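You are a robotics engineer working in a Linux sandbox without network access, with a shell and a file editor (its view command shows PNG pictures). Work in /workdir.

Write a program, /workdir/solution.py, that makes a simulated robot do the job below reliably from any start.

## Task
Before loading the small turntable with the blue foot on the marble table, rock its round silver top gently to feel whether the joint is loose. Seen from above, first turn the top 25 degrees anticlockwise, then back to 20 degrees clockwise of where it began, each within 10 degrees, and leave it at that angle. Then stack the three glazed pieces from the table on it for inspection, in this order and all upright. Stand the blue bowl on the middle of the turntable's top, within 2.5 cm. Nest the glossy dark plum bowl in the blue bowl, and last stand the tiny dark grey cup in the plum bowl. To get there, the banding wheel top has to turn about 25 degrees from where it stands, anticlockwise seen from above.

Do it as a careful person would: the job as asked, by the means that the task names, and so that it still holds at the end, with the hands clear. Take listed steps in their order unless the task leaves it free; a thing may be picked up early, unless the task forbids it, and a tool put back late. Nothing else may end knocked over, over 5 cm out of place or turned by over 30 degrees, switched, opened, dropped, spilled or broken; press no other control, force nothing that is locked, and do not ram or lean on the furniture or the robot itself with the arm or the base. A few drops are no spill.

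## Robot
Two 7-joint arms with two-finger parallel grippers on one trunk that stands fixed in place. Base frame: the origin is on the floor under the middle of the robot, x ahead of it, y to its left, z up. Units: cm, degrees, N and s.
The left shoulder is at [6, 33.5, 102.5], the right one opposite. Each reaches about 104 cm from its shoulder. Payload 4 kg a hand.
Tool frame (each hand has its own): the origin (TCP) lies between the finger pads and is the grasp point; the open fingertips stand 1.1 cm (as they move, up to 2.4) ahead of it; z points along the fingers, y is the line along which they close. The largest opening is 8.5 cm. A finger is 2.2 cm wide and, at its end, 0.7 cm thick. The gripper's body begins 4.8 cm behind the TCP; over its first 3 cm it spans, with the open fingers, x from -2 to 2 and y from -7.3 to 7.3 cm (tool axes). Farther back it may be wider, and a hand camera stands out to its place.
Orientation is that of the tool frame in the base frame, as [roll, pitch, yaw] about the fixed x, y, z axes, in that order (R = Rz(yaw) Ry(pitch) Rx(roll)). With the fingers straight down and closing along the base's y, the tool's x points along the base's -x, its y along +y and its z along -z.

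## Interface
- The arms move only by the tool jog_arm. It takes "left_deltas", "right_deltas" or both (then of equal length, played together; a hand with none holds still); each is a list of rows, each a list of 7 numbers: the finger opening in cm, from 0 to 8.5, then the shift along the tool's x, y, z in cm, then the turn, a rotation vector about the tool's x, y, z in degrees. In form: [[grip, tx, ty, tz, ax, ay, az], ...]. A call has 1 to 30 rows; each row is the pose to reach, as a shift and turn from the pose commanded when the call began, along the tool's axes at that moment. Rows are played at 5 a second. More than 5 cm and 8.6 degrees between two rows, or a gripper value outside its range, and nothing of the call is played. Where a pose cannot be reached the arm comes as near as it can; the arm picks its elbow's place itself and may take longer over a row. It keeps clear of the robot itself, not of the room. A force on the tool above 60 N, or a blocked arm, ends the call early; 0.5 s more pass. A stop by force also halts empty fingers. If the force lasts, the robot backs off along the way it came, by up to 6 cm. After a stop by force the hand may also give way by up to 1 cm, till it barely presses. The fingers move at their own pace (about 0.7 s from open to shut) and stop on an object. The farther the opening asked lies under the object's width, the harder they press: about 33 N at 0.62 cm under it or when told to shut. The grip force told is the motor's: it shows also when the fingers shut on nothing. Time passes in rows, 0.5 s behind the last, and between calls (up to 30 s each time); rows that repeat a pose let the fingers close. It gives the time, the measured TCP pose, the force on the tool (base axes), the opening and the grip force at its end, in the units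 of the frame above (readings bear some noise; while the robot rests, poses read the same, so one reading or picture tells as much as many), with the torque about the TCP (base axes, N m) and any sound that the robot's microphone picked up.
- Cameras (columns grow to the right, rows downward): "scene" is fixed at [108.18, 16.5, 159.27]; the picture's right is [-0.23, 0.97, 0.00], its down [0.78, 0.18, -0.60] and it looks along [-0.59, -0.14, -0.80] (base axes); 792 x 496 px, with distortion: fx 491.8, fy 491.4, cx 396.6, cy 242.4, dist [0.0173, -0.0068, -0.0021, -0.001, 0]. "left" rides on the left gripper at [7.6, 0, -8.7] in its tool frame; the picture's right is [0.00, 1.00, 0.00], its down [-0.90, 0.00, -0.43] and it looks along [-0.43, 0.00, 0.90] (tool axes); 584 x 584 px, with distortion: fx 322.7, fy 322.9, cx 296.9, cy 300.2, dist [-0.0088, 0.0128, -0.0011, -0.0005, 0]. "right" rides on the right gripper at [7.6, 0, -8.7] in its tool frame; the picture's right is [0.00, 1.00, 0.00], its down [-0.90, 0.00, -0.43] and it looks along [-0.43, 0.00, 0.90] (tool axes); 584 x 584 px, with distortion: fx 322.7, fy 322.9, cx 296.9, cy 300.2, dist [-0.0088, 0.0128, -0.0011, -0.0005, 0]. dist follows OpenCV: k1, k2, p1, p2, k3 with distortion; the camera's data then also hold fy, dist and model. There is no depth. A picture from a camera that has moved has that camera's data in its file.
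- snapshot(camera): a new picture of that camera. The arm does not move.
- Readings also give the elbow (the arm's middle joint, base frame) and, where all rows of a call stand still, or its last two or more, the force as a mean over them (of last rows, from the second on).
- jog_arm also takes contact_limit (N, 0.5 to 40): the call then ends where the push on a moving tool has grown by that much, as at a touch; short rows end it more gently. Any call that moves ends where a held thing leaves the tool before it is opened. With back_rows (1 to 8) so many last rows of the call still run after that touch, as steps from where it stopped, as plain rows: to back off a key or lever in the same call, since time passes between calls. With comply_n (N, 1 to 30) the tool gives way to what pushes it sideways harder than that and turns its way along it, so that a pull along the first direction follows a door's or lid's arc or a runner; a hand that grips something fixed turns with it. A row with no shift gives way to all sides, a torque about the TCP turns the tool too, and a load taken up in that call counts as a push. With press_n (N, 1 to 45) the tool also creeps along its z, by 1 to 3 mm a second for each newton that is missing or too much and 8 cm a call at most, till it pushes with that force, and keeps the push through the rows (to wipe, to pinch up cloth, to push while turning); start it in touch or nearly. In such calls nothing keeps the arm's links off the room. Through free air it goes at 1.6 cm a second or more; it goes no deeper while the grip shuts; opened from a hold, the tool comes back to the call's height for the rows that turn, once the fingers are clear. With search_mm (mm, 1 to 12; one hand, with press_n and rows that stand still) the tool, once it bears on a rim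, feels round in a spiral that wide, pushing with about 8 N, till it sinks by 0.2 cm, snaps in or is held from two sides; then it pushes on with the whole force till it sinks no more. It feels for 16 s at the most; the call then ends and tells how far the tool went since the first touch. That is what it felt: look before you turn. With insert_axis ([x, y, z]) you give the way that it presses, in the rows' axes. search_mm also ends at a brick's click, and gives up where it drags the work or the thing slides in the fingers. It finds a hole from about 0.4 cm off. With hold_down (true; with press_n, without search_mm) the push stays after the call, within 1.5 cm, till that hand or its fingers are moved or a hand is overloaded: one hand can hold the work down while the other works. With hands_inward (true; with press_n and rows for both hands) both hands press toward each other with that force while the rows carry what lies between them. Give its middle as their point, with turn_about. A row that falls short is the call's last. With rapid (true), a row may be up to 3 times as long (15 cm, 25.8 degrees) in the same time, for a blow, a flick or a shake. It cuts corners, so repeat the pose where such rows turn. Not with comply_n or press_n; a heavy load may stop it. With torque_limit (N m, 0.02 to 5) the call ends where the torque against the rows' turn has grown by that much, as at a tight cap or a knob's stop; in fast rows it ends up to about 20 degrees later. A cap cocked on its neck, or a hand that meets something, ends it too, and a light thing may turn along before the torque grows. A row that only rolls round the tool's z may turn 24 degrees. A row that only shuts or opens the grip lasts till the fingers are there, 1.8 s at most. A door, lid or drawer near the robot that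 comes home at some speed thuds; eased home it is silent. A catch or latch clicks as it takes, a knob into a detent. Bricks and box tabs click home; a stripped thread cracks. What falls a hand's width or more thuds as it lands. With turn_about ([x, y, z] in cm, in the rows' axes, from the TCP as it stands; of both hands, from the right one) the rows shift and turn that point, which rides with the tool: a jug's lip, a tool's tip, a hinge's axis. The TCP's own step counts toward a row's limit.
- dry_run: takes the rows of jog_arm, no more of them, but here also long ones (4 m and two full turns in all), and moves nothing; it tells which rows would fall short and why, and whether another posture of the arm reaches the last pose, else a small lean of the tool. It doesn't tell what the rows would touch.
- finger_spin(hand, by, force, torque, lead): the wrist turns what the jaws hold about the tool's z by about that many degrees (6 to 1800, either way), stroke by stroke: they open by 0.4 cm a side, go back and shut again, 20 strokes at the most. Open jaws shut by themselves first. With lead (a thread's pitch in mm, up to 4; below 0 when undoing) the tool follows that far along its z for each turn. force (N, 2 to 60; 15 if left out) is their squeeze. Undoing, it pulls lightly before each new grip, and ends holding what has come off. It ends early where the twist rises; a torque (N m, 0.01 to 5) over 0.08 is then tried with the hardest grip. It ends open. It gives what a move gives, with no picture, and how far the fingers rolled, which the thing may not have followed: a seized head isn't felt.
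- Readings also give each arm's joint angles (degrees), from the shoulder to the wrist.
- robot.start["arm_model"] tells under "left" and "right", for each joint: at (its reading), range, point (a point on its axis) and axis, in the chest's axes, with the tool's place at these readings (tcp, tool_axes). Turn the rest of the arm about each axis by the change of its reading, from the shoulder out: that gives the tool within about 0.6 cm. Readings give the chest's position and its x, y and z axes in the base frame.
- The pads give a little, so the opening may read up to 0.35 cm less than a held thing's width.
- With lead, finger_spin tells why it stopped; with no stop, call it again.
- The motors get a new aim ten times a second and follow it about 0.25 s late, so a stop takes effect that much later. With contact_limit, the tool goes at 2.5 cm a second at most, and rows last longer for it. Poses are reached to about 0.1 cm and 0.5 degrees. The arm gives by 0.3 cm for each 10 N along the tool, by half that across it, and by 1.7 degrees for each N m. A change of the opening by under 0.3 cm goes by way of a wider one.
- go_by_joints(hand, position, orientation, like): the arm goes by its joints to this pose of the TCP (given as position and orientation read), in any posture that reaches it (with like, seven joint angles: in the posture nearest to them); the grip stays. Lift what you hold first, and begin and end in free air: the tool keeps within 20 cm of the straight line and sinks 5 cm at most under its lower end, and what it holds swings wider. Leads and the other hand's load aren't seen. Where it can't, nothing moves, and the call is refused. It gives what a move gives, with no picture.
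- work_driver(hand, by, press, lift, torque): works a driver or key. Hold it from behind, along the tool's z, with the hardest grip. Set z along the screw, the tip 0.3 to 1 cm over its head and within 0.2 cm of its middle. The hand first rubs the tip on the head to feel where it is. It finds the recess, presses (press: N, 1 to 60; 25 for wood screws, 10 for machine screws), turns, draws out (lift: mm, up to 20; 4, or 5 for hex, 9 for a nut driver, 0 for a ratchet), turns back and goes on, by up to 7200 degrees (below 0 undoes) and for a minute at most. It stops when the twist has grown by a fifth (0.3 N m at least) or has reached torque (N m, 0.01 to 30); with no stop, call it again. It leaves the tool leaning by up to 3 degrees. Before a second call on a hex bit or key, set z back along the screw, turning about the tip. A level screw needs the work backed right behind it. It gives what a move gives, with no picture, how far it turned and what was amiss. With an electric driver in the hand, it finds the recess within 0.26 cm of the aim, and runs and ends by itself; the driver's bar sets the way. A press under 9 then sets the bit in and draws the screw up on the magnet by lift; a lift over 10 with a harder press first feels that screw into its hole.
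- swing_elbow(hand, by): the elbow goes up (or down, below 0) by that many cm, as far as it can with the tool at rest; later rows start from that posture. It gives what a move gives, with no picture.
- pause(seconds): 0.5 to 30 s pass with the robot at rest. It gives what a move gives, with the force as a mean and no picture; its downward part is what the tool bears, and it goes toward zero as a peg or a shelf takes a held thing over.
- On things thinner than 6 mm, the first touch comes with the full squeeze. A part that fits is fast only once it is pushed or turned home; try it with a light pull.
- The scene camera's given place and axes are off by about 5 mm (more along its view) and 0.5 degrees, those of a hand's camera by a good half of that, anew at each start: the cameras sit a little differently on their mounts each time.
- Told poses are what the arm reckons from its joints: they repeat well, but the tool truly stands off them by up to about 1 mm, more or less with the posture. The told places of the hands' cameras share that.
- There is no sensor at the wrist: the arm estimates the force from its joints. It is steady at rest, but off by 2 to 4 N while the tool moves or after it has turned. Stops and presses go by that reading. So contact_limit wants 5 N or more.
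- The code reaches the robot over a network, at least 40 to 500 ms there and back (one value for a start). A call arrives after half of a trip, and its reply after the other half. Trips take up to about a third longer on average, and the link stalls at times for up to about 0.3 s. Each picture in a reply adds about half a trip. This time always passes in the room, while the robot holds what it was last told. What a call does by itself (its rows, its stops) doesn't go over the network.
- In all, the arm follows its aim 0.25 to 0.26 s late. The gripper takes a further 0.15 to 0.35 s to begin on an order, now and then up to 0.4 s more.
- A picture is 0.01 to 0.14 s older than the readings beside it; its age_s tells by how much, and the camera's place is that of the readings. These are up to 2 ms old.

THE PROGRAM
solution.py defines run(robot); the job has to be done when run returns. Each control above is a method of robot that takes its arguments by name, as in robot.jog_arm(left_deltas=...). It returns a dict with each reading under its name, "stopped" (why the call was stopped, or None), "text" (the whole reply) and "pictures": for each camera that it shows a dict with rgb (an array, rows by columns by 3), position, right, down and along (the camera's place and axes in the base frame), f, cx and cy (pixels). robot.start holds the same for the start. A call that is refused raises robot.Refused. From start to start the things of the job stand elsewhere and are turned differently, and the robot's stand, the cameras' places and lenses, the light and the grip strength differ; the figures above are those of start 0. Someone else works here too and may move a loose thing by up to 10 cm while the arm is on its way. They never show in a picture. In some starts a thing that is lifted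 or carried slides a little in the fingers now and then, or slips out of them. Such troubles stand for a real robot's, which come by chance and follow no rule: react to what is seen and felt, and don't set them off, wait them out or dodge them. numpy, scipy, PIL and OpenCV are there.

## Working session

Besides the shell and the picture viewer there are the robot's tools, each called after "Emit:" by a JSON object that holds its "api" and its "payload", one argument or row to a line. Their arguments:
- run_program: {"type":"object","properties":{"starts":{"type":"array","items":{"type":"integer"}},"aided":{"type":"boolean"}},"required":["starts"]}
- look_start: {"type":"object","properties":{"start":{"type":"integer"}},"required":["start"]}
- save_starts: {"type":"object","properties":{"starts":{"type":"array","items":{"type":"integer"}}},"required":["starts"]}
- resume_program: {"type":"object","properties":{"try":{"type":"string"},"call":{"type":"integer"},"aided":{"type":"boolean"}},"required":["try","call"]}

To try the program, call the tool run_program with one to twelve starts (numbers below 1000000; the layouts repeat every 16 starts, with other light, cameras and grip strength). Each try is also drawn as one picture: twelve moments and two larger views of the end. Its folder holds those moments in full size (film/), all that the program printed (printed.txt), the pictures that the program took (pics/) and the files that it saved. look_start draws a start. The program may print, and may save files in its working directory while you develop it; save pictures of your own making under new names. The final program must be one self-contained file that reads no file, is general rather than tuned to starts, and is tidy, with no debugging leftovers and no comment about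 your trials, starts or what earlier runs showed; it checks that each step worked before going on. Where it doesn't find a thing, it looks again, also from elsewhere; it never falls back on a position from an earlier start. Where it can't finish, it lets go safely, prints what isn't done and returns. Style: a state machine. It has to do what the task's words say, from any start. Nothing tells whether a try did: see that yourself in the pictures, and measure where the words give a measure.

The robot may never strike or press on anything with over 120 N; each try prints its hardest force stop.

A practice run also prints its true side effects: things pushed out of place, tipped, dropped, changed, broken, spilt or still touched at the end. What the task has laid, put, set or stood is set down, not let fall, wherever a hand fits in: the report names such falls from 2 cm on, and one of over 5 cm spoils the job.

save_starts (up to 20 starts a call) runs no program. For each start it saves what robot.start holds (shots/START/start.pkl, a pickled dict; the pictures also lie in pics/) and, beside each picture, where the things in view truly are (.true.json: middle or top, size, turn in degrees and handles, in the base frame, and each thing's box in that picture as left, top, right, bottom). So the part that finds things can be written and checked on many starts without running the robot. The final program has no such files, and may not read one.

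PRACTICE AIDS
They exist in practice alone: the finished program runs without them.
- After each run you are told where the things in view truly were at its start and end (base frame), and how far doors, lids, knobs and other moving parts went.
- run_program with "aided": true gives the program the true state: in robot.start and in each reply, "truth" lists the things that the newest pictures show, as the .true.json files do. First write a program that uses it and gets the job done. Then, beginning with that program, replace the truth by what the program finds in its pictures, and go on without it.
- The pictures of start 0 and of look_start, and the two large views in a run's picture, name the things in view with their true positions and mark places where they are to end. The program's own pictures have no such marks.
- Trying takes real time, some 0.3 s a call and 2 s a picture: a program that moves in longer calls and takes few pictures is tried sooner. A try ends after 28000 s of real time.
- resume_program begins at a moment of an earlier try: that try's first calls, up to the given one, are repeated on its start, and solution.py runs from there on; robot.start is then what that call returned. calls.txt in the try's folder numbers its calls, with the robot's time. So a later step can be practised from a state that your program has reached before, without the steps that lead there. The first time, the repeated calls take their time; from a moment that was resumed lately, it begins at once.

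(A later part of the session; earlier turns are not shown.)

View /workdir/v/m.png

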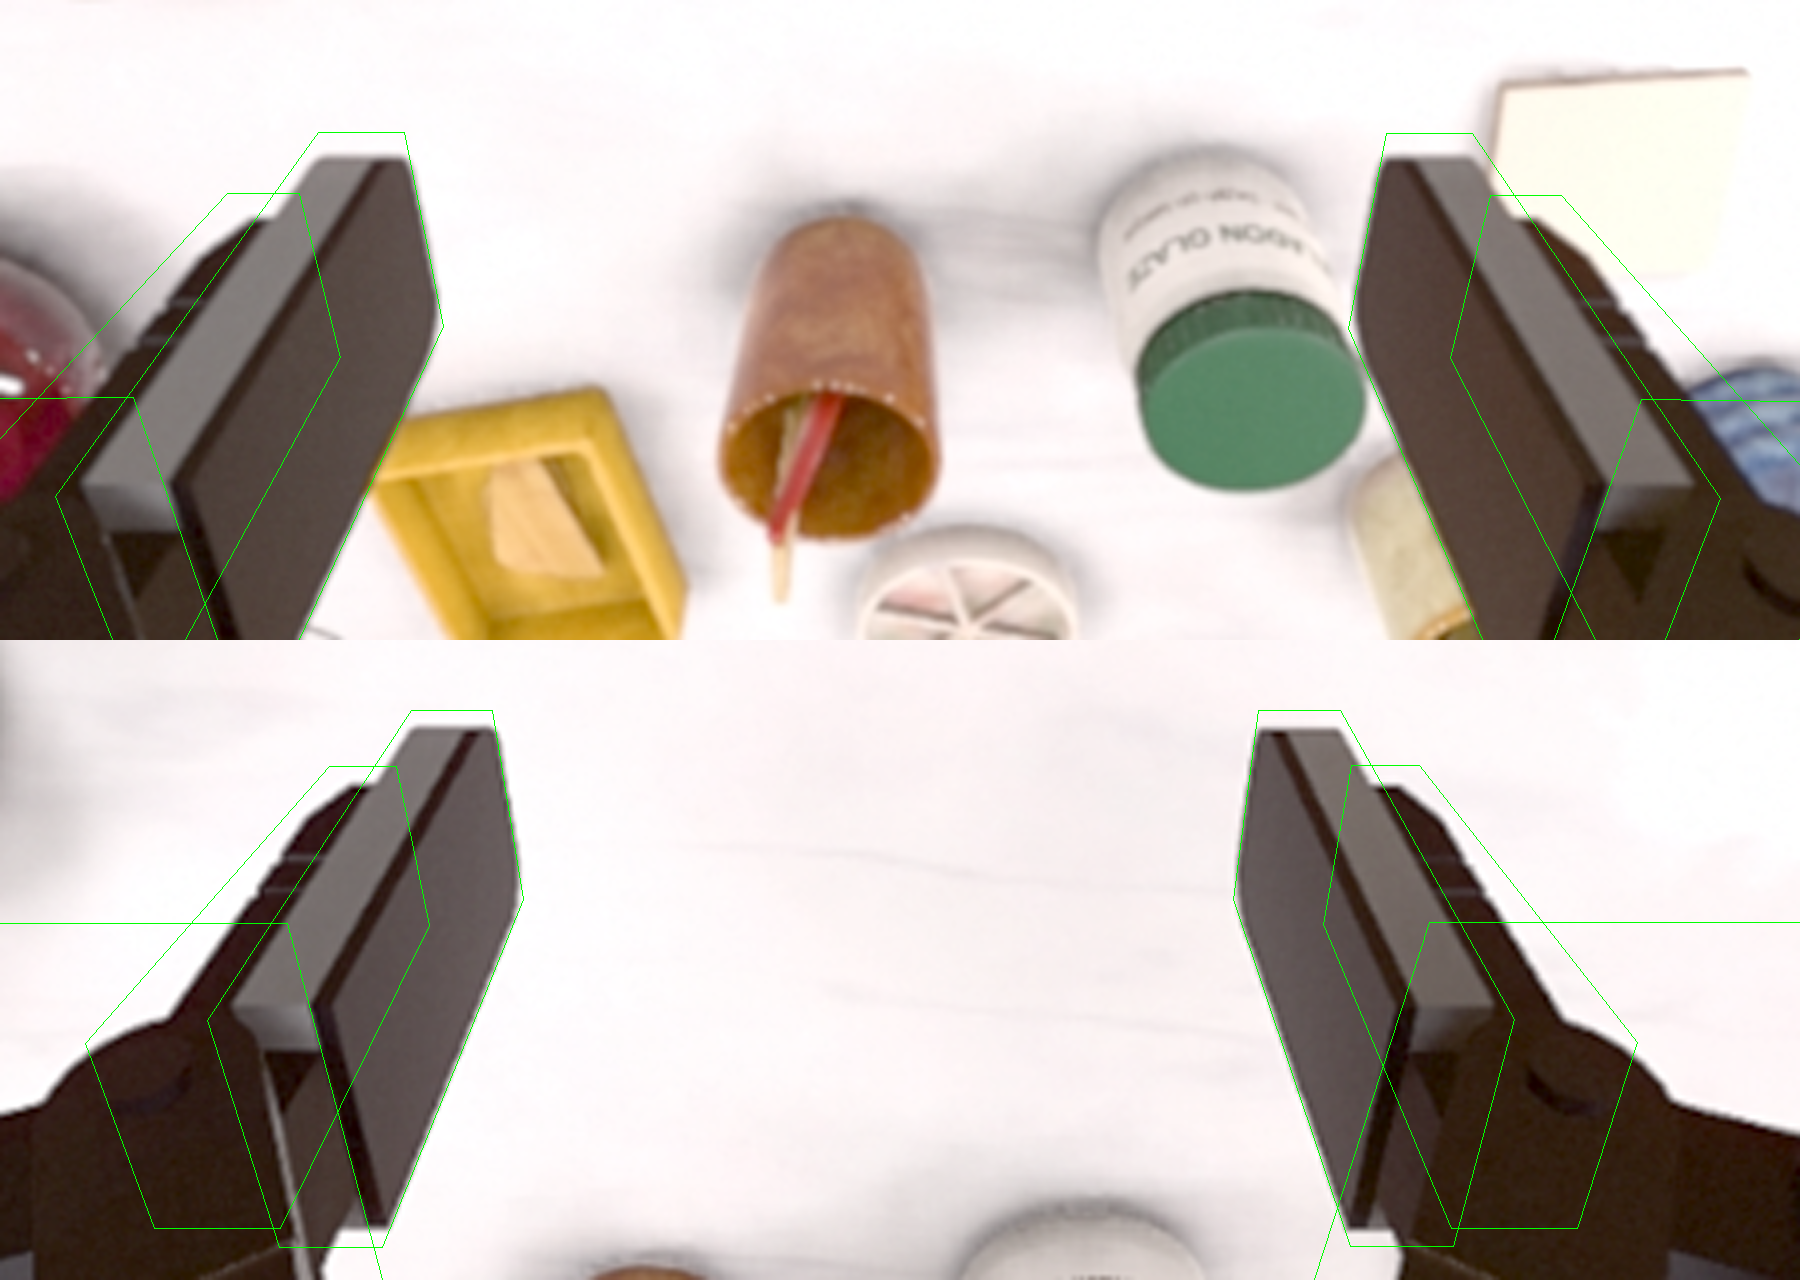

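```bash
cd /workdir && ls -la . dev runs v | head -120 && cat dev/p1_vision.py
```

```text
.:
total 40
drwxr-xr-x  8 agent agent 4096 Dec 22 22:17 .
drwxr-xr-x 22 root  root  4096 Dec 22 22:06 ..
drwxr-xr-x  2 agent agent 4096 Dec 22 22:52 dev
drwxr-xr-x  2 agent agent 4096 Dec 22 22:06 pics
drwxr-xr-x 11 agent agent 4096 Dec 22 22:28 runs
drwxr-xr-x 62 agent agent 4096 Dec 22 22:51 shots
-rw-r--r--  1 agent agent 6029 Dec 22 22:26 solution.py
drwxr-xr-x  3 agent agent 4096 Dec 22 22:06 start0
drwxr-xr-x  2 agent agent 4096 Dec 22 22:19 v

dev:
total 60
drwxr-xr-x 2 agent agent  4096 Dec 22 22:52 .
drwxr-xr-x 8 agent agent  4096 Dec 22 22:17 ..
-rw-r--r-- 1 agent agent   713 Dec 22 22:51 data.py
-rw-r--r-- 1 agent agent  1401 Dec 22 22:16 e1.py
-rw-r--r-- 1 agent agent  3179 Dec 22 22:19 e2.py
-rw-r--r-- 1 agent agent  3576 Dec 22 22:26 e3.py
-rw-r--r-- 1 agent agent  2453 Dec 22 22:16 lib0.py
-rw-r--r-- 1 agent agent   562 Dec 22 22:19 mont.py
-rw-r--r-- 1 agent agent 16278 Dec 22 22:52 p1_vision.py
-rw-r--r-- 1 agent agent  1012 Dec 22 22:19 prof.py
-rw-r--r-- 1 agent agent  1140 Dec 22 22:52 t1.py
-rw-r--r-- 1 agent agent  1462 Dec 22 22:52 t2.py

runs:
total 44
drwxr-xr-x 11 agent agent 4096 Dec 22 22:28 .
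drwxr-xr-x  8 agent agent 4096 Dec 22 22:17 ..
drwxr-xr-x  4 agent agent 4096 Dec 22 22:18 002_start0
drwxr-xr-x  4 agent agent 4096 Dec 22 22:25 003_start0
drwxr-xr-x  4 agent agent 4096 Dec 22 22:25 003_start1
drwxr-xr-x  4 agent agent 4096 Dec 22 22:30 004_start2
drwxr-xr-x  4 agent agent 4096 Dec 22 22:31 004_start4
drwxr-xr-x  4 agent agent 4096 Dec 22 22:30 004_start5
drwxr-xr-x  4 agent agent 4096 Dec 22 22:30 004_start6
drwxr-xr-x  4 agent agent 4096 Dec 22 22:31 004_start7
drwxr-xr-x  4 agent agent 4096 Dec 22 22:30 004_start8

v:
total 16068
drwxr-xr-x 2 agent agent    4096 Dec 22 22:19 .
drwxr-xr-x 8 agent agent    4096 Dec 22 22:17 ..
-rw-r--r-- 1 agent agent 2174753 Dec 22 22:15 h.png
-rw-r--r-- 1 agent agent 1670073 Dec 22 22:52 m.png
-rw-r--r-- 1 agent agent  898014 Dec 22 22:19 p.png
-rw-r--r-- 1 agent agent 2412068 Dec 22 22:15 sc0.png
-rw-r--r-- 1 agent agent 2454072 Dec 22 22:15 sc1.png
-rw-r--r-- 1 agent agent 2393455 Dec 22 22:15 sc2.png
-rw-r--r-- 1 agent agent 2447819 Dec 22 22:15 sc3.png
-rw-r--r-- 1 agent agent 1982097 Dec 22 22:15 z.png
"""Rock the banding wheel, then stack the blue bowl, the plum bowl and the cup on it.

Units are cm, degrees and N. Places are in the base frame unless told otherwise.
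The file has four parts: shapes, seeing, moving, and the job's state machine.
"""
from collections import Counter, namedtuple
from itertools import product

import cv2
import numpy as np
from scipy.spatial.transform import Rotation

# ---------------------------------------------------------------- shapes

UP = np.array([0.0, 0.0, 1.0])
TABLE_Z = 76.0
WORK_AREA = ((30.0, 102.0), (-58.0, 64.0))

WHEEL_RADIUS, WHEEL_HEIGHT = 9.0, 6.4
WHEEL_RINGS = (2.25, 4.65, 7.2)

# Outer profiles, as (radius, height over the foot).
BOWL = np.array([(3.0, 0.0), (4.6, 1.4), (5.8, 2.7), (6.65, 4.3), (7.15, 6.1), (7.0, 6.3)])
PROFILE = {
    "blue": BOWL,
    "plum": BOWL * 0.9,
    "cup": np.array([(1.7, 0.0), (2.15, 0.7), (2.35, 1.8), (2.38, 4.45), (2.28, 4.6)]),
}
PIECES = ("blue", "plum", "cup")
FLOOR = 0.6
WALL = 0.42

Pose = namedtuple("Pose", "foot axis")


def unit(vector):
    return vector / max(np.linalg.norm(vector), 1e-9)


def flat(vector):
    return np.array([vector[0], vector[1], 0.0])


def span(a, b):
    """Distance between two places, seen from above."""
    return float(np.hypot(a[0] - b[0], a[1] - b[1]))


def heading(degrees):
    return np.array([np.cos(np.radians(degrees)), np.sin(np.radians(degrees)), 0.0])


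def bearing(vector):
    return float(np.degrees(np.arctan2(vector[1], vector[0])))


def wrap(degrees):
    return (degrees + 180.0) % 360.0 - 180.0


def turn(vector):
    return Rotation.from_rotvec(vector, degrees=True).as_matrix()


def swing(a, b):
    """The shortest rotation vector that takes direction a to direction b."""
    normal = np.cross(a, b)
    return unit(normal) * np.degrees(np.arctan2(np.linalg.norm(normal), a @ b))


def lean(axis):
    return float(np.degrees(np.arccos(np.clip(axis[2], -1.0, 1.0))))


def ramp(value, low, high):
    return np.clip((value - low) / (high - low), 0.0, 1.0)


def circle(radius, count, z=0.0):
    angle = np.arange(count) * 2 * np.pi / count
    return np.c_[radius * np.cos(angle), radius * np.sin(angle), np.full(count, z)]


def grid(x_range, y_range, step, z):
    x, y = np.meshgrid(np.arange(x_range[0], x_range[1] + step / 2, step),
                       np.arange(y_range[0], y_range[1] + step / 2, step))
    return np.c_[x.ravel(), y.ravel(), np.full(x.size, z)]


def around(place, reach):
    return (place[0] - reach, place[0] + reach), (place[1] - reach, place[1] + reach)


def height(name):
    return PROFILE[name][-1, 1]


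def radius(name):
    return PROFILE[name][:, 0].max()


def placed(points, pose):
    return points @ turn(swing(UP, pose.axis)).T + pose.foot


def shell(name, count):
    return np.vstack([circle(r, count, z) for r, z in PROFILE[name]])


def tip_reach(opening):
    """How far the fingertips stand ahead of the TCP; they swing on links."""
    return float(np.sqrt(5.7 ** 2 - (opening / 2 - 0.62) ** 2) - 3.3)


def hand_parts(opening):
    """The hand as eight-cornered blocks in the tool frame: (those ahead of its camera, the rest)."""
    def block(x, y, z, y_back=None):
        return np.array([(a, b, c) for c, ys in zip(z, (y, y_back or y)) for a in x for b in ys])

    gap, tip = opening / 2, tip_reach(opening)
    finger = [block((-1.1, 1.1), (gap, gap + 0.75), (tip, tip - 3.8)),
              block((-0.9, 0.9), (gap + 0.7, gap + 1.3), (tip - 0.6, tip - 3.8), (gap + 0.7, gap + 1.6)),
              block((-2.0, 2.0), (gap, gap + 3.0), (tip - 3.9, -7.8), (0.3, 5.2 + gap / 2))]
    front = finger + [part * [1, -1, 1] for part in finger]
    front.append(block((-2.0, 2.0), (-3.8, 3.8), (-4.8, -7.8)))
    back = [block((-3.8, 3.8), (-3.8, 3.8), (-7.8, -13.0)),
            block((-6.2, -3.5), (-2.0, 2.0), (-7.8, -13.0)),
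            block((6.3, 10.2), (-2.2, 2.2), (-8.0, -13.0)),
            block((3.5, 8.8), (-4.7, 4.7), (-13.0, -18.0)),
            block((-4.4, 4.4), (-4.4, 4.4), (-13.0, -24.0)),
            block((-5.0, 5.0), (-5.0, 5.0), (-24.0, -35.0))]
    return front, back


# ---------------------------------------------------------------- seeing

Fit = namedtuple("Fit", "pose support seen")


class View:
    """A white-balanced picture, its camera, and a mask of what the robot hides in it."""

    def __init__(self, picture, shift=0.0):
        self.place = np.asarray(picture["position"], float) + shift
        self.axes = np.array([picture["right"], picture["down"], picture["along"]], float)
        self.focal = np.array([picture["f"], picture.get("fy", picture["f"])])
        self.middle = np.array([picture["cx"], picture["cy"]])
        self.dist = np.asarray(picture.get("dist", np.zeros(5)), float)
        rgb = cv2.GaussianBlur(np.asarray(picture["rgb"], np.float32), (0, 0), 0.7)
        pixels = rgb[::4, ::4].reshape(-1, 3)
        level = pixels.min(axis=1)
        self.rgb = rgb / np.maximum(np.median(pixels[level >= 0.8 * np.percentile(level, 95)], axis=0), 1)
        self.visible = np.ones(rgb.shape[:2], np.float32)

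    def depth(self, points):
        return (points - self.place) @ self.axes[2]

    def project(self, points):
        local = (points - self.place) @ self.axes.T
        xy = np.clip(local[..., :2] / np.maximum(local[..., 2:], 0.3), -8, 8)
        x, y = np.clip(xy[..., 0], -1.2, 1.2), np.clip(xy[..., 1], -1.2, 1.2)
        k1, k2, p1, p2, k3 = self.dist
        r2 = x * x + y * y
        skew = np.stack([2 * p1 * x * y + p2 * (r2 + 2 * x * x), p1 * (r2 + 2 * y * y) + 2 * p2 * x * y], -1)
        return (xy * (1 + r2 * (k1 + r2 * (k2 + r2 * k3)))[..., None] + skew) * self.focal + self.middle

    def hide(self, points, margin=2):
        """Mask the convex body that these points span."""
        if self.depth(points).min() > 0.5:
            hull = cv2.convexHull(np.rint(self.project(points)).astype(np.int32))
            cv2.fillConvexPoly(self.visible, hull, 0.0)
            cv2.polylines(self.visible, [hull], True, 0.0, 2 * margin + 1)

    def likeness(self, name):
        """For each pixel, from 0 to 1, how much it looks like the named stuff."""
        r, g, b = cv2.split(self.rgb)
        if name == "blue":
            return ramp((b - r) / (b + r + 0.1), 0.06, 0.26) * ramp(b - g, 0.0, 0.03)
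        if name == "plum":
            return ramp((r - g) / (r + g + 0.06), 0.12, 0.36) * ramp((g - b) / (abs(r - g) + 0.01), 0.36, 0.18)
        if name == "cup":
            return (ramp(g, 0.55, 0.4) * ramp((g - b) / (g + b + 0.03), 0.06, 0.14)
                    * ramp((r - g) / (r + g + 0.03), 0.29, 0.2) * ramp(r - g, -0.03, -0.005))
        if name == "clay":
            return ramp((r - b) / (r + b + 0.1), 0.07, 0.13) * ramp(b, 0.25, 0.35) * ramp(r - g, 0.03, 0.08)
        if name == "pale":
            return ramp(b, 0.22, 0.38) * ramp(abs(r - b) / (r + b + 0.1), 0.13, 0.08)
        return ramp(np.maximum(r, b), 0.7, 0.3)


def sample(image, pixels):
    """The image's values at a two-dimensional array of pixel places; zero outside it."""
    return cv2.remap(image, np.ascontiguousarray(pixels, np.float32), None, cv2.INTER_LINEAR)


def outline(view, points, count):
    """Evenly spaced points on the outline of a convex body, and their outward normals in the picture."""
    pixels = view.project(points)
    order = cv2.convexHull(pixels.astype(np.float32), returnPoints=False).ravel()
    order = np.append(order, order[0])
    sides = np.diff(pixels[order], axis=0)
    lengths = np.linalg.norm(sides, axis=1) + 1e-9
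    ends = np.append(0.0, np.cumsum(lengths))
    at = (np.arange(count) + 0.5) * ends[-1] / count
    side = np.searchsorted(ends, at) - 1
    along = np.stack([np.interp(at, ends, points[order, k]) for k in range(3)], axis=1)
    return along, sides[side, ::-1] * [1, -1] / lengths[side, None]


def find_edges(view, likeness, points, normals, reach):
    """Per outline point: how many pixels outward the stuff ends, whether that is clear, whether in view."""
    steps = np.arange(-reach - 4, reach + 5)
    pixels = view.project(points)[:, None] + steps[None, :, None] * normals[:, None]
    visible = cv2.erode(sample(view.visible, pixels), np.ones((1, 7), np.uint8)) > 0.99
    kernel = np.array([[1, 1, 1, 1, 0, -1, -1, -1, -1]], np.float32) / 4
    drop = cv2.filter2D(sample(likeness, pixels), -1, kernel, borderType=cv2.BORDER_REPLICATE) * visible
    best = 4 + np.argmax((drop * (1 - 0.3 * abs(steps) / reach))[:, 4:-4], axis=1)
    rows = np.arange(len(points))
    window = best[:, None] + np.arange(-3, 4)
    slope = np.linalg.norm(np.gradient(sample(view.rgb, pixels), axis=1), axis=2)
    weight = slope[rows[:, None], window] ** 3 + 1e-12
    offsets = (weight * steps[window]).sum(axis=1) / weight.sum(axis=1)
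    return offsets, drop[rows, best] > 0.3, visible[:, reach + 4]


def robust_step(slopes, offsets, weights, scale, prior, so_far):
    """A Gauss-Newton step that ignores outliers; prior is how far each value may stray from its start."""
    step = np.zeros(slopes.shape[1])
    stiffness = 1.0 / np.square(prior)
    for _ in range(6):
        trust = weights / (1 + ((offsets - slopes @ step) / scale) ** 2) ** 2 / 9.0
        step = np.linalg.solve(slopes.T @ (slopes * trust[:, None]) + np.diag(stiffness),
                               slopes.T @ (trust * offsets) - stiffness * so_far)
    return step


def fit_outline(views, stuff, model, prior, reach):
    """Fit a model to the edges in the views, from up to reach cm off.

    model(view, values) gives outline points, their normals, their weights and how they move per unit of
    each value. The result is the values, the share of the visible outline that lies on an edge, and the
    share of the outline that is visible.
    """
    values = np.zeros(len(prior))
    maps = [view.likeness(stuff) for view in views]
    for share in (1.0, 1.0, 0.6, 0.4, 0.25, 0.15, 0.1, 0.0, 0.0):
        found, widest = [], 0
        for view, likeness in zip(views, maps):
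            points, normals, weights, motions = model(view, values)
            per_cm = view.focal[0] / max(view.depth(points).mean(), 5.0)
            wide = int(max(5, share * reach * per_cm))
            offsets, clear, visible = find_edges(view, likeness, points, normals, wide)
            slopes = np.stack([((view.project(points + 0.01 * motion) - view.project(points)) * normals).sum(1)
                               for motion in motions], axis=1) / 0.01
            on_edge = clear & visible & (abs(offsets) < max(2.0, 0.14 * per_cm))
            found.append((slopes, offsets, weights * clear, on_edge, visible))
            widest = max(widest, wide)
        slopes, offsets, weights, on_edge, visible = (np.concatenate(part) for part in zip(*found))
        values = values + robust_step(slopes, offsets, weights, 0.5 * widest, prior, values)
    return values, on_edge.sum() / max(visible.sum(), 1), visible.mean()


def fit_piece(views, name, guess, reach=1.5, rise=0.002, tilt=0.02):
    """Refine a piece's pose; rise (cm) and tilt (degrees) tell how uncertain its height and axis are."""
    body = shell(name, 72)

    def pose_of(values):
        axis = turn([values[3], values[4], values[5]]) @ guess.axis
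        return Pose(guess.foot + values[:3] + height(name) * (guess.axis - axis), axis)

    def model(view, values):
        pose = pose_of(values)
        points, normals = outline(view, placed(body, pose), 120)
        from_mouth = points - pose.foot - height(name) * pose.axis
        # A bowl's flank mirrors the table, so its rim is the better edge.
        weights = np.where((from_mouth @ pose.axis > -0.5) | (name == "cup"), 1.0, 0.1)
        return points, normals, weights, [*np.eye(3), *(np.radians(np.cross(e, from_mouth)) for e in np.eye(3))]

    values, support, seen = fit_outline(views, name, model, [3.0, 3.0, rise, tilt, tilt, tilt], reach)
    return Fit(pose_of(values), support, seen)


def match_piece(view, name, feet):
    """How well the picture shows the piece upright at each place: its colour within, and not around."""
    middle = UP * height(name) / 2
    body = shell(name, 12) - middle
    centres = view.project(feet + middle)
    slopes = np.stack([view.project(feet + middle + e) - centres for e in np.eye(3)], axis=1)
    pixels = (body @ slopes).astype(np.float32)
    ways = circle(1.0, 14)[:, :2].astype(np.float32)
    rim = np.take_along_axis(pixels, np.argmax(pixels @ ways.T, axis=1)[..., None], axis=1)
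    outer = centres[:, None] + rim * (1 + 1.2 / radius(name))
    inner = centres[:, None] + np.concatenate([rim * 0.75, rim[:, ::2] * 0.4], axis=1)
    likeness = view.likeness(name)
    backdrop = 1 - likeness
    if name == "cup":
        backdrop = np.maximum.reduce([view.likeness(stuff) for stuff in ("pale", "blue", "plum")])

    def share(image, at):
        return sample(image * view.visible, at).mean(axis=1) / np.maximum(sample(view.visible, at).mean(axis=1), 0.6)

    return share(likeness, inner) ** 2 * share(backdrop, outer)


def find_piece(view, name, area, z):
    """The piece standing upright at height z within the area, or None."""
    feet = grid(*area, 0.7 if name == "cup" else 1.2, z)
    middles = view.project(feet + UP * height(name) / 2)[None]
    feet = feet[sample(cv2.blur(view.likeness(name), (25, 25)), middles[:, :32000])[0].nonzero()[0]]
    if not len(feet):
        return None
    scores = match_piece(view, name, feet)
    best, merit = None, 0.0
    for _ in range(3):
        index = np.argmax(scores)
        if scores[index] < max(0.3, merit):
            break
        fit = fit_piece([view], name, Pose(feet[index], UP), reach=1.0 if name == "cup" else 2.0)
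        if fit.support > 0.5 and fit.seen > 0.45 and fit.support * scores[index] > merit:
            best, merit = fit, fit.support * scores[index]
        scores[np.linalg.norm(feet - feet[index], axis=1) < radius(name)] = 0
    return best


def find_wheel(view, area, z):
    """The middle of the wheel's top at height z: a pale disc with turned rings and a smear of clay."""
    def mean_at(image, middles, pattern):
        return sample(image, view.project(middles[:, None] + pattern)).mean(axis=1)

    middles = grid(*area, 1.2, z)
    scores = (mean_at(view.likeness("clay"), middles, np.vstack([circle(0.7, 5), circle(1.8, 9)]))
              * mean_at(np.maximum(view.likeness("pale"), 0.7 - view.visible), middles, circle(7.0, 16)) ** 2)
    grey = np.log(view.rgb[..., 0] + 0.1)
    lines = ramp(cv2.morphologyEx(grey, cv2.MORPH_BLACKHAT, np.ones((5, 5), np.uint8)), 0.005, 0.05)
    lines *= view.visible * (cv2.erode(view.rgb[..., 2], np.ones((3, 3), np.uint8)) > 0.25)
    rings = np.vstack([circle(r, int(12 * r)) for r in WHEEL_RINGS[1:]])
    best, merit = None, 0.12
    for _ in range(4):
        index = np.argmax(scores)
        if scores[index] < 0.08:
            break
        scores[np.linalg.norm(middles - middles[index], axis=1) < 5.0] = 0
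        tries = grid(*around(middles[index], 3.5), 0.12, z)
        response = mean_at(lines, tries, rings)
        if response.max() - np.median(response) > merit:
            best, merit = tries[np.argmax(response)], response.max() - np.median(response)
    if best is None:
        return None
    tries = grid(*around(best, 0.2), 0.025, z)
    return tries[np.argmax(mean_at(cv2.GaussianBlur(lines, (0, 0), 1.0), tries, rings))]


def camera_offset(view, position, rotation, opening):
    """Where a hand camera truly sits against its told place (tool axes), judged by its fingertips."""
    gap, tip = opening / 2, tip_reach(opening)
    pads = [np.array(list(product((-1.1, 1.1), (side * gap, side * (gap + 0.75)), (tip, tip - 3.7))))
            for side in (1, -1)]

    def model(_, offset):
        parts = [outline(view, (pad - offset) @ rotation.T + position, 110) for pad in pads]
        points, normals = (np.concatenate(part) for part in zip(*parts))
        local = (points - position) @ rotation + offset
        free = (local[:, 2] > tip - 0.5) | ((local[:, 0] < -1.0) & (local[:, 2] > tip - 2.8))
        return points[free], normals[free], np.ones(free.sum()), list(-rotation.T)

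    offset, support, _ = fit_outline([view], "dark", model, [0.4, 0.4, 0.4], 0.7)
    return offset, support
```

```bash
cd /workdir && cat dev/lib0.py dev/e3.py dev/data.py dev/mont.py dev/t1.py dev/t2.py; nproc; free -g
```

```text
import numpy as np, cv2, pickle, json
from scipy.spatial.transform import Rotation as Rot
def rz(d): return Rot.from_euler('z',d,degrees=True).as_matrix()
def rv(v): return Rot.from_rotvec(v,degrees=True).as_matrix()
DOWN=np.diag([-1.,1,-1])
class Rig:
    def __init__(s,robot):
        s.r=robot; s.last=robot.start; s.grip={h:min(8.5,robot.start[h+'_opening']) for h in('left','right')}; s.truth=robot.start.get('truth'); s.n=0
    def pose(s,h):
        return np.array(s.last[h+'_position']),Rot.from_euler('xyz',s.last[h+'_orientation'],degrees=True).as_matrix()
    def take(s,rep):
        if 'left_position' in rep or 'right_position' in rep: s.last={**s.last,**rep}
        if rep.get('truth'): s.truth=rep['truth']
        return rep
    def log(s,h,tag=''):
        l=s.last
        print(tag,'t',l['time_s'],l[h+'_position'],l[h+'_orientation'],'F',l[h+'_contact_force'],'M',l[h+'_moment'],'open',l[h+'_opening'],l[h+'_gripper_force'],'J',l[h+'_joint angles'],l['stopped'])
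    def move(s,h,p=None,R=None,grip=None,step=3.,turn=7.,hold=0,**kw):
        p0,R0=s.pose(h)
        p=p0 if p is None else np.array(p,float); R=R0 if R is None else R
        if grip is not None: s.grip[h]=grip
        while True:
            p0,R0=s.pose(h)
            d=R0.T@(p-p0); w=Rot.from_matrix(R0.T@R).as_rotvec(degrees=True)
            n=max(1,int(np.ceil(max(np.linalg.norm(d)/step,np.linalg.norm(w)/turn))))
            rows=[[s.grip[h],*(d*i/n),*(w*i/n)] for i in range(1,n+1)]
            rows+= [rows[-1]]*hold
            rep=s.take(s.r.jog_arm(**{h+'_deltas':[[float(x) for x in r] for r in rows[:30]]},**kw))
            if len(rows)<=30 or rep['stopped']: return rep
    def snap(s,c,tag=''):
        rep=s.take(s.r.snapshot(camera=c)); s.n+=1
        pickle.dump({**s.last,**rep},open(f'snap{s.n:02d}_{c}_{tag}.pkl','wb'))
        return rep['pictures'][c]
    def things(s):
        T=s.truth['things'] if isinstance(s.truth,dict) else s.truth
        o={}
        for t in T:
            if t['name']=='banding wheel top': o['top']=t
            if t['name']=='banding wheel': o['wheel']=t
            if t['name']=='glazed cup' and 'centre' in t: o['cup']=t
            if t['name']=='glazed bowl' and 'centre' in t: o['blue' if max(t['size'])>14 else 'plum']=t
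        return o
    def show(s,tag=''):
        print('TRUTH',tag,{k:(t['centre'],t.get('now'),t.get('yaw'),t.get('tilt'),t.get('foot_top_z')) for k,t in s.things().items()})
def rimR(az,tilt):
    u=np.array([np.cos(np.radians(az)),np.sin(np.radians(az)),0]); t=np.radians(tilt)
    z=u*np.sin(t)+np.array([0,0,-np.cos(t)]); y=u*np.cos(t)+np.array([0,0,np.sin(t)])
    return np.c_[np.cross(y,z),y,z],u
def run(robot):
    g=Rig(robot); T=g.things(); g.show()
    var=int(round(robot.start['left_position'][0]*100))%3
    print('VARIANT',var)
    c=np.array(T['top']['centre']); h='right'
    def mv(tag,*a,**k):
        rep=g.move(h,*a,**k); T=g.things(); p,R=g.pose(h); l=g.last
        s=f"{name}-{tag} t={l['time_s']} P={p} o={l[h+'_opening']} gf={l[h+'_gripper_force']} Fz={l[h+'_contact_force'][2]} W={T['top']['now'] if 'top' in T else None}"
        for k in('wheel','blue','plum','cup'):
            if k in T:
                v=(T[k]['centre'],T[k]['yaw'],T[k]['tilt'])
                if seen.get(k)!=v: s+=f" {k}={v}"
                seen[k]=v
        if name in T: s+=f" rel={(R.T@(T[name]['centre']-p)).round(1)}"
        print(s,(rep['stopped'] or '')[:110]); return rep
    seen={}
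    for name,depth,tilt,H,base,r in [('blue',2.3,16,6.3,82.4,6.9),('plum',1.4,13,5.7,83.0,6.2)]:
        for _ in range(3):
            t=g.things()[name]; b=np.array(t['centre'])
            az=20; R,u=rimR(az,tilt)
            off=-u*r+[0,0,H]-R[:,2]*(2.4-depth)
            P=np.array([b[0],b[1],76])+off
            mv('look',P-R[:,2]*16,R,grip=4)
            mv('look2',P-R[:,2]*10,R,grip=4)
            mv('pre',P-R[:,2]*4,R)
            if np.linalg.norm(np.array(g.things()[name]['centre'])-b)<0.3: break
        mv('at',P,R,step=1)
        mv('shut',grip=0,hold=3)
        mv('lift',P+[0,0,2],R,step=.5)
        cc=c if name=='blue' else np.array(g.things()['blue']['centre'])
        Q=np.array([cc[0],cc[1],base])+off
        up=2 if name=='blue' else 7.5
        mv('up',[P[0],P[1],Q[2]+up],R,step=2)
        mv('over',Q+[0,0,up],R,step=2)
        if g.last[h+'_opening']<0.1: g.snap('scene'); print('LOST'); return
        t=g.things()[name]; Q[:2]+=cc[:2]-t['centre'][:2]
        mv('low',Q+[0,0,2],R,step=1)
        t=g.things()[name]; p,_=g.pose(h)
        if name=='blue':
            mv('down',p+[0,0,85.55+0.15-t['centre'][2]],R,step=.3)
            mv('open',grip=3,hold=3)
        else:
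            z=88.7+2.4+0.3
            if var==0:
                mv('down',[p[0],p[1],z],R,step=.3); mv('open',grip=4,hold=3)
            if var==1:
                R2,_=rimR(az,tilt+4); m=np.array(t['centre']); p2=m+R2@R.T@(p-m)
                mv('down',[p2[0],p2[1],z],R2,step=.3); mv('open',grip=4,hold=3)
            if var==2:
                p2=p+u*0.3
                mv('down',[p2[0],p2[1],z],R,step=.3); mv('open',grip=4,hold=3)
        p,R=g.pose(h)
        mv('out',p-R[:,2]*8,step=1)
    mv('home',[45,-25,103],R)
    h='left'; name='cup'
    if 'cup' not in g.things(): return
    for _ in range(3):
        b=np.array(g.things()['cup']['centre'])
        mv('look',[b[0],b[1],96],DOWN,grip=7); mv('look2',[b[0],b[1],90],DOWN)
        mv('pre',[b[0],b[1],84],DOWN)
        if np.linalg.norm(np.array(g.things()['cup']['centre'])-b)<0.3: break
    mv('at',[b[0],b[1],79.8],DOWN,step=1)
    mv('shut',grip=3.8,hold=3)
    mv('lift',[b[0],b[1],82],DOWN,step=1)
    mv('up',[b[0],b[1],95],DOWN,step=2); mv('over',[c[0],c[1],95],DOWN,step=2)
    if g.last[h+'_opening']<4: g.snap('scene'); print('LOST'); return
    cc=np.array(g.things()['plum']['centre'])
    mv('low',[cc[0],cc[1],89],DOWN,step=1);  mv('down',[cc[0],cc[1],86.8],DOWN,step=.15,contact_limit=5)
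    mv('open',grip=5.8,hold=3); mv('out',[cc[0],cc[1],96],DOWN,step=1)
import pickle,json,glob,numpy as np
def things(T):
    T=T['things'] if isinstance(T,dict) else T
    o={}
    for t in T:
        if t['name']=='banding wheel top': o['top']=t
        if t['name']=='banding wheel': o['wheel']=t
        if t['name']=='glazed cup' and 'centre' in t: o['cup']=t
        if t['name']=='glazed bowl' and 'centre' in t: o['blue' if max(t['size'])>14 else 'plum']=t
    return o
def start(s):
    d=pickle.load(open(f'/workdir/shots/{s}/start.pkl','rb')); T={}
    for c in ['left','right','scene']: T.update(things(json.load(open(f'/workdir/shots/{s}/pics/000_{c}.true.json'))))
    return d,T
def starts(): return sorted(int(f.split('/')[-1]) for f in glob.glob('/workdir/shots/*'))
import sys,cv2,numpy as np,os
out=sys.argv[1]; cols=int(sys.argv[2]); H=int(sys.argv[3]); fs=sys.argv[4:]
ims=[]
for f in fs:
    im=cv2.imread(f); s=min(H/im.shape[0],H/im.shape[1]) ; im=cv2.resize(im,None,fx=s,fy=s,interpolation=cv2.INTER_AREA if s<1 else cv2.INTER_CUBIC)
    c=np.zeros((H,H,3),np.uint8); c[:im.shape[0],:im.shape[1]]=im[:H,:H]
    cv2.putText(c,os.path.basename(f)[:-4],(5,18),0,0.55,(0,200,0),2); ims.append(c)
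while len(ims)%cols: ims.append(ims[0]*0)
cv2.imwrite(out,np.vstack([np.hstack(ims[i:i+cols]) for i in range(0,len(ims),cols)]))
import sys,time; sys.path.insert(0,'dev')
from data import *
from p1_vision import *
np.set_printoptions(precision=2,suppress=True)
def pose(d,h): return np.array(d[h+'_position']),Rotation.from_euler('xyz',d[h+'_orientation'],degrees=True).as_matrix()
O=[]
for s in starts():
    d,T=start(s)
    for h in ['left','right']:
        o,q=camera_offset(View(d['pictures'][h]),*pose(d,h),d[h+'_opening']); O.append([*o,q])
O=np.array(O); print(O[:8]); print(O.mean(0),O.std(0),np.sort(O[:,3])[:10])
for f in ['01_left_above','02_left_touch','03_left_t25','04_left_t-20','05_left_after']:
    d=pickle.load(open(f'runs/002_start0/snap{f}.pkl','rb')); p,R=pose(d,'left')
    o,q=camera_offset(View(d['pictures']['left']),p,R,d['left_opening'])
    v=View(d['pictures']['left'],R@o); t=time.time()
    w=find_wheel(v,WORK_AREA,82.4); print(o,q,w,find_wheel(View(d['pictures']['left']),WORK_AREA,82.4),time.time()-t)
    rs=np.arange(1,10,0.02); prof=np.median(sample(v.rgb[...,0].copy(),v.project(np.array([circle(r,100)[25:75] for r in rs])+w)),axis=1)
    from scipy.signal import find_peaks
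    print(rs[find_peaks(-prof,prominence=0.03)[0]])
import sys,time; sys.path.insert(0,'dev')
from data import *
from p1_vision import *
import p1_vision as V
np.set_printoptions(precision=2,suppress=True,linewidth=200)
def pose(d,h): return np.array(d[h+'_position']),Rotation.from_euler('xyz',d[h+'_orientation'],degrees=True).as_matrix()
V.WHEEL_RINGS=(2.0,4.2,6.8)
for f in ['01_left_above','02_left_touch','03_left_t25','04_left_t-20','05_left_after']:
    d=pickle.load(open(f'runs/002_start0/snap{f}.pkl','rb')); p,R=pose(d,'left')
    o=np.array([-.15,.25,.2])
    v=View(d['pictures']['left'],R@o); t=time.time()
    w=find_wheel(v,WORK_AREA,82.4); print(w)
    rs=np.arange(1,10,0.02); prof=np.median(sample(v.rgb[...,0].copy(),v.project(np.array([circle(r,100)[15:85] for r in rs])+w)),axis=1)
    from scipy.signal import find_peaks
    print(rs[find_peaks(-prof,prominence=0.03)[0]])
d=pickle.load(open(f'runs/003_start0/snap30_left_cuplook.pkl','rb'))
ims=[]
for d,h in [(start(2)[0],'left'),(d,'left')]:
    p,R=pose(d,h);w=d[h+'_opening']
    o,q=camera_offset(View(d['pictures'][h]),p,R,w); v=View(d['pictures'][h],R@o);print(o,q)
    S=4;im=cv2.resize((255*(d['pictures'][h]['rgb'][320:480,70:520,::-1]/255.)**.6).astype(np.uint8),None,fx=S,fy=S,interpolation=cv2.INTER_CUBIC)
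    for part in hand_parts(w)[0]:
        u=(v.project(part@R.T+p)-[70,320]+.5)*S
        cv2.polylines(im,[cv2.convexHull(u.astype(np.int32))],True,(0,255,0),1)
    ims.append(im)
cv2.imwrite('v/m.png',np.vstack(ims))
2
               total        used        free      shared  buff/cache   available
Mem:               3           0           3           0           0           3
Swap:              0           0           0
```

```bash
cd /workdir && ls runs/003_start0 runs/002_start0 && python dev/mont.py v/m.png 4 480 start0/pics/000_scene.png start0/pics/000_left.png runs/003_start0/snap0[1-9]*.png 2>&1 | tail -2; ls runs/003_start0/pics | head -50
```

```text
runs/002_start0:
calls.txt
film
film.png
pics
printed.txt
snap01_left_above.pkl
snap02_left_touch.pkl
snap03_left_t25.pkl
snap04_left_t-20.pkl
snap05_left_after.pkl
snap06_right_side.pkl
snap07_scene_.pkl
snap08_right_top.pkl
snap09_right_shut.pkl
snap10_scene_.pkl
snap11_right_3.pkl
solution.py

runs/003_start0:
calls.txt
film
film.png
pics
printed.txt
snap01_scene_.pkl
snap01_scene_.png
snap02_right_bluelook.pkl
snap02_right_bluelook.png
snap03_right_bluepre.pkl
snap03_right_bluepre.png
snap04_right_blueat.pkl
snap04_right_blueat.png
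snap05_right_blueshut.pkl
snap05_right_blueshut.png
snap06_right_bluelift.pkl
snap06_right_bluelift.png
snap07_right_blueover.pkl
snap07_right_blueover.png
snap08_left_blueover.pkl
snap08_left_blueover.png
snap09_scene_blueover.pkl
snap09_scene_blueover.png
snap10_right_bluelow.pkl
snap10_right_bluelow.png
snap11_right_bluedown.pkl
snap11_right_bluedown.png
snap12_left_bluedown.pkl
snap12_left_bluedown.png
snap13_right_blueopen.pkl
snap13_right_blueopen.png
snap14_right_bluedone.pkl
snap14_right_bluedone.png
snap15_scene_.pkl
snap15_scene_.png
snap16_right_plumlook.pkl
snap16_right_plumlook.png
snap17_right_plumpre.pkl
snap17_right_plumpre.png
snap18_right_plumat.pkl
snap18_right_plumat.png
snap19_right_plumshut.pkl
snap19_right_plumshut.png
snap20_right_plumlift.pkl
snap20_right_plumlift.png
snap21_right_plumover.pkl
snap21_right_plumover.png
snap22_left_plumover.pkl
snap22_left_plumover.png
snap23_scene_plumover.pkl
snap23_scene_plumover.png
snap24_right_plumlow.pkl
snap24_right_plumlow.png
snap25_right_plumdown.pkl
snap25_right_plumdown.png
snap26_left_plumdown.pkl
snap26_left_plumdown.png
snap27_right_plumopen.pkl
snap27_right_plumopen.png
snap28_right_plumdone.pkl
snap28_right_plumdone.png
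snap29_scene_.pkl
snap29_scene_.png
snap30_left_cuplook.pkl
snap30_left_cuplook.png
snap31_left_cuppre.pkl
snap31_left_cuppre.png
snap32_left_cupat.pkl
snap32_left_cupat.png
snap33_left_cupshut.pkl
snap33_left_cupshut.png
snap34_left_cupover.pkl
snap34_left_cupover.png
snap35_scene_cupover.pkl
snap35_scene_cupover.png
snap36_left_cupdown.pkl
snap36_left_cupdown.png
snap37_left_cupdone.pkl
snap37_left_cupdone.png
snap38_scene_end.pkl
snap38_scene_end.png
solution.py
000_left.json
000_left.png
000_right.json
000_right.png
000_scene.json
000_scene.png
002_scene.json
002_scene.png
004_right.json
004_right.png
006_right.json
006_right.png
009_right.json
009_right.png
012_right.json
012_right.png
015_right.json
015_right.png
019_right.json
019_right.png
020_left.json
020_left.png
021_scene.json
021_scene.png
023_right.json
023_right.png
026_right.json
026_right.png
027_left.json
027_left.png
029_right.json
029_right.png
033_right.json
033_right.png
034_scene.json
034_scene.png
036_right.json
036_right.png
038_right.json
038_right.png
041_right.json
041_right.png
044_right.json
044_right.png
047_right.json
047_right.png
051_right.json
051_right.png
052_left.json
052_left.png
```

```bash
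cd /workdir && R=runs/003_start0; python dev/mont.py v/m.png 5 390 $R/snap01*.png $R/snap0[2347]*.png $R/snap1[0468]*.png $R/snap21*.png $R/snap2[458]*.png $R/snap3[0124678]*.png
```

```text
(no output)
```

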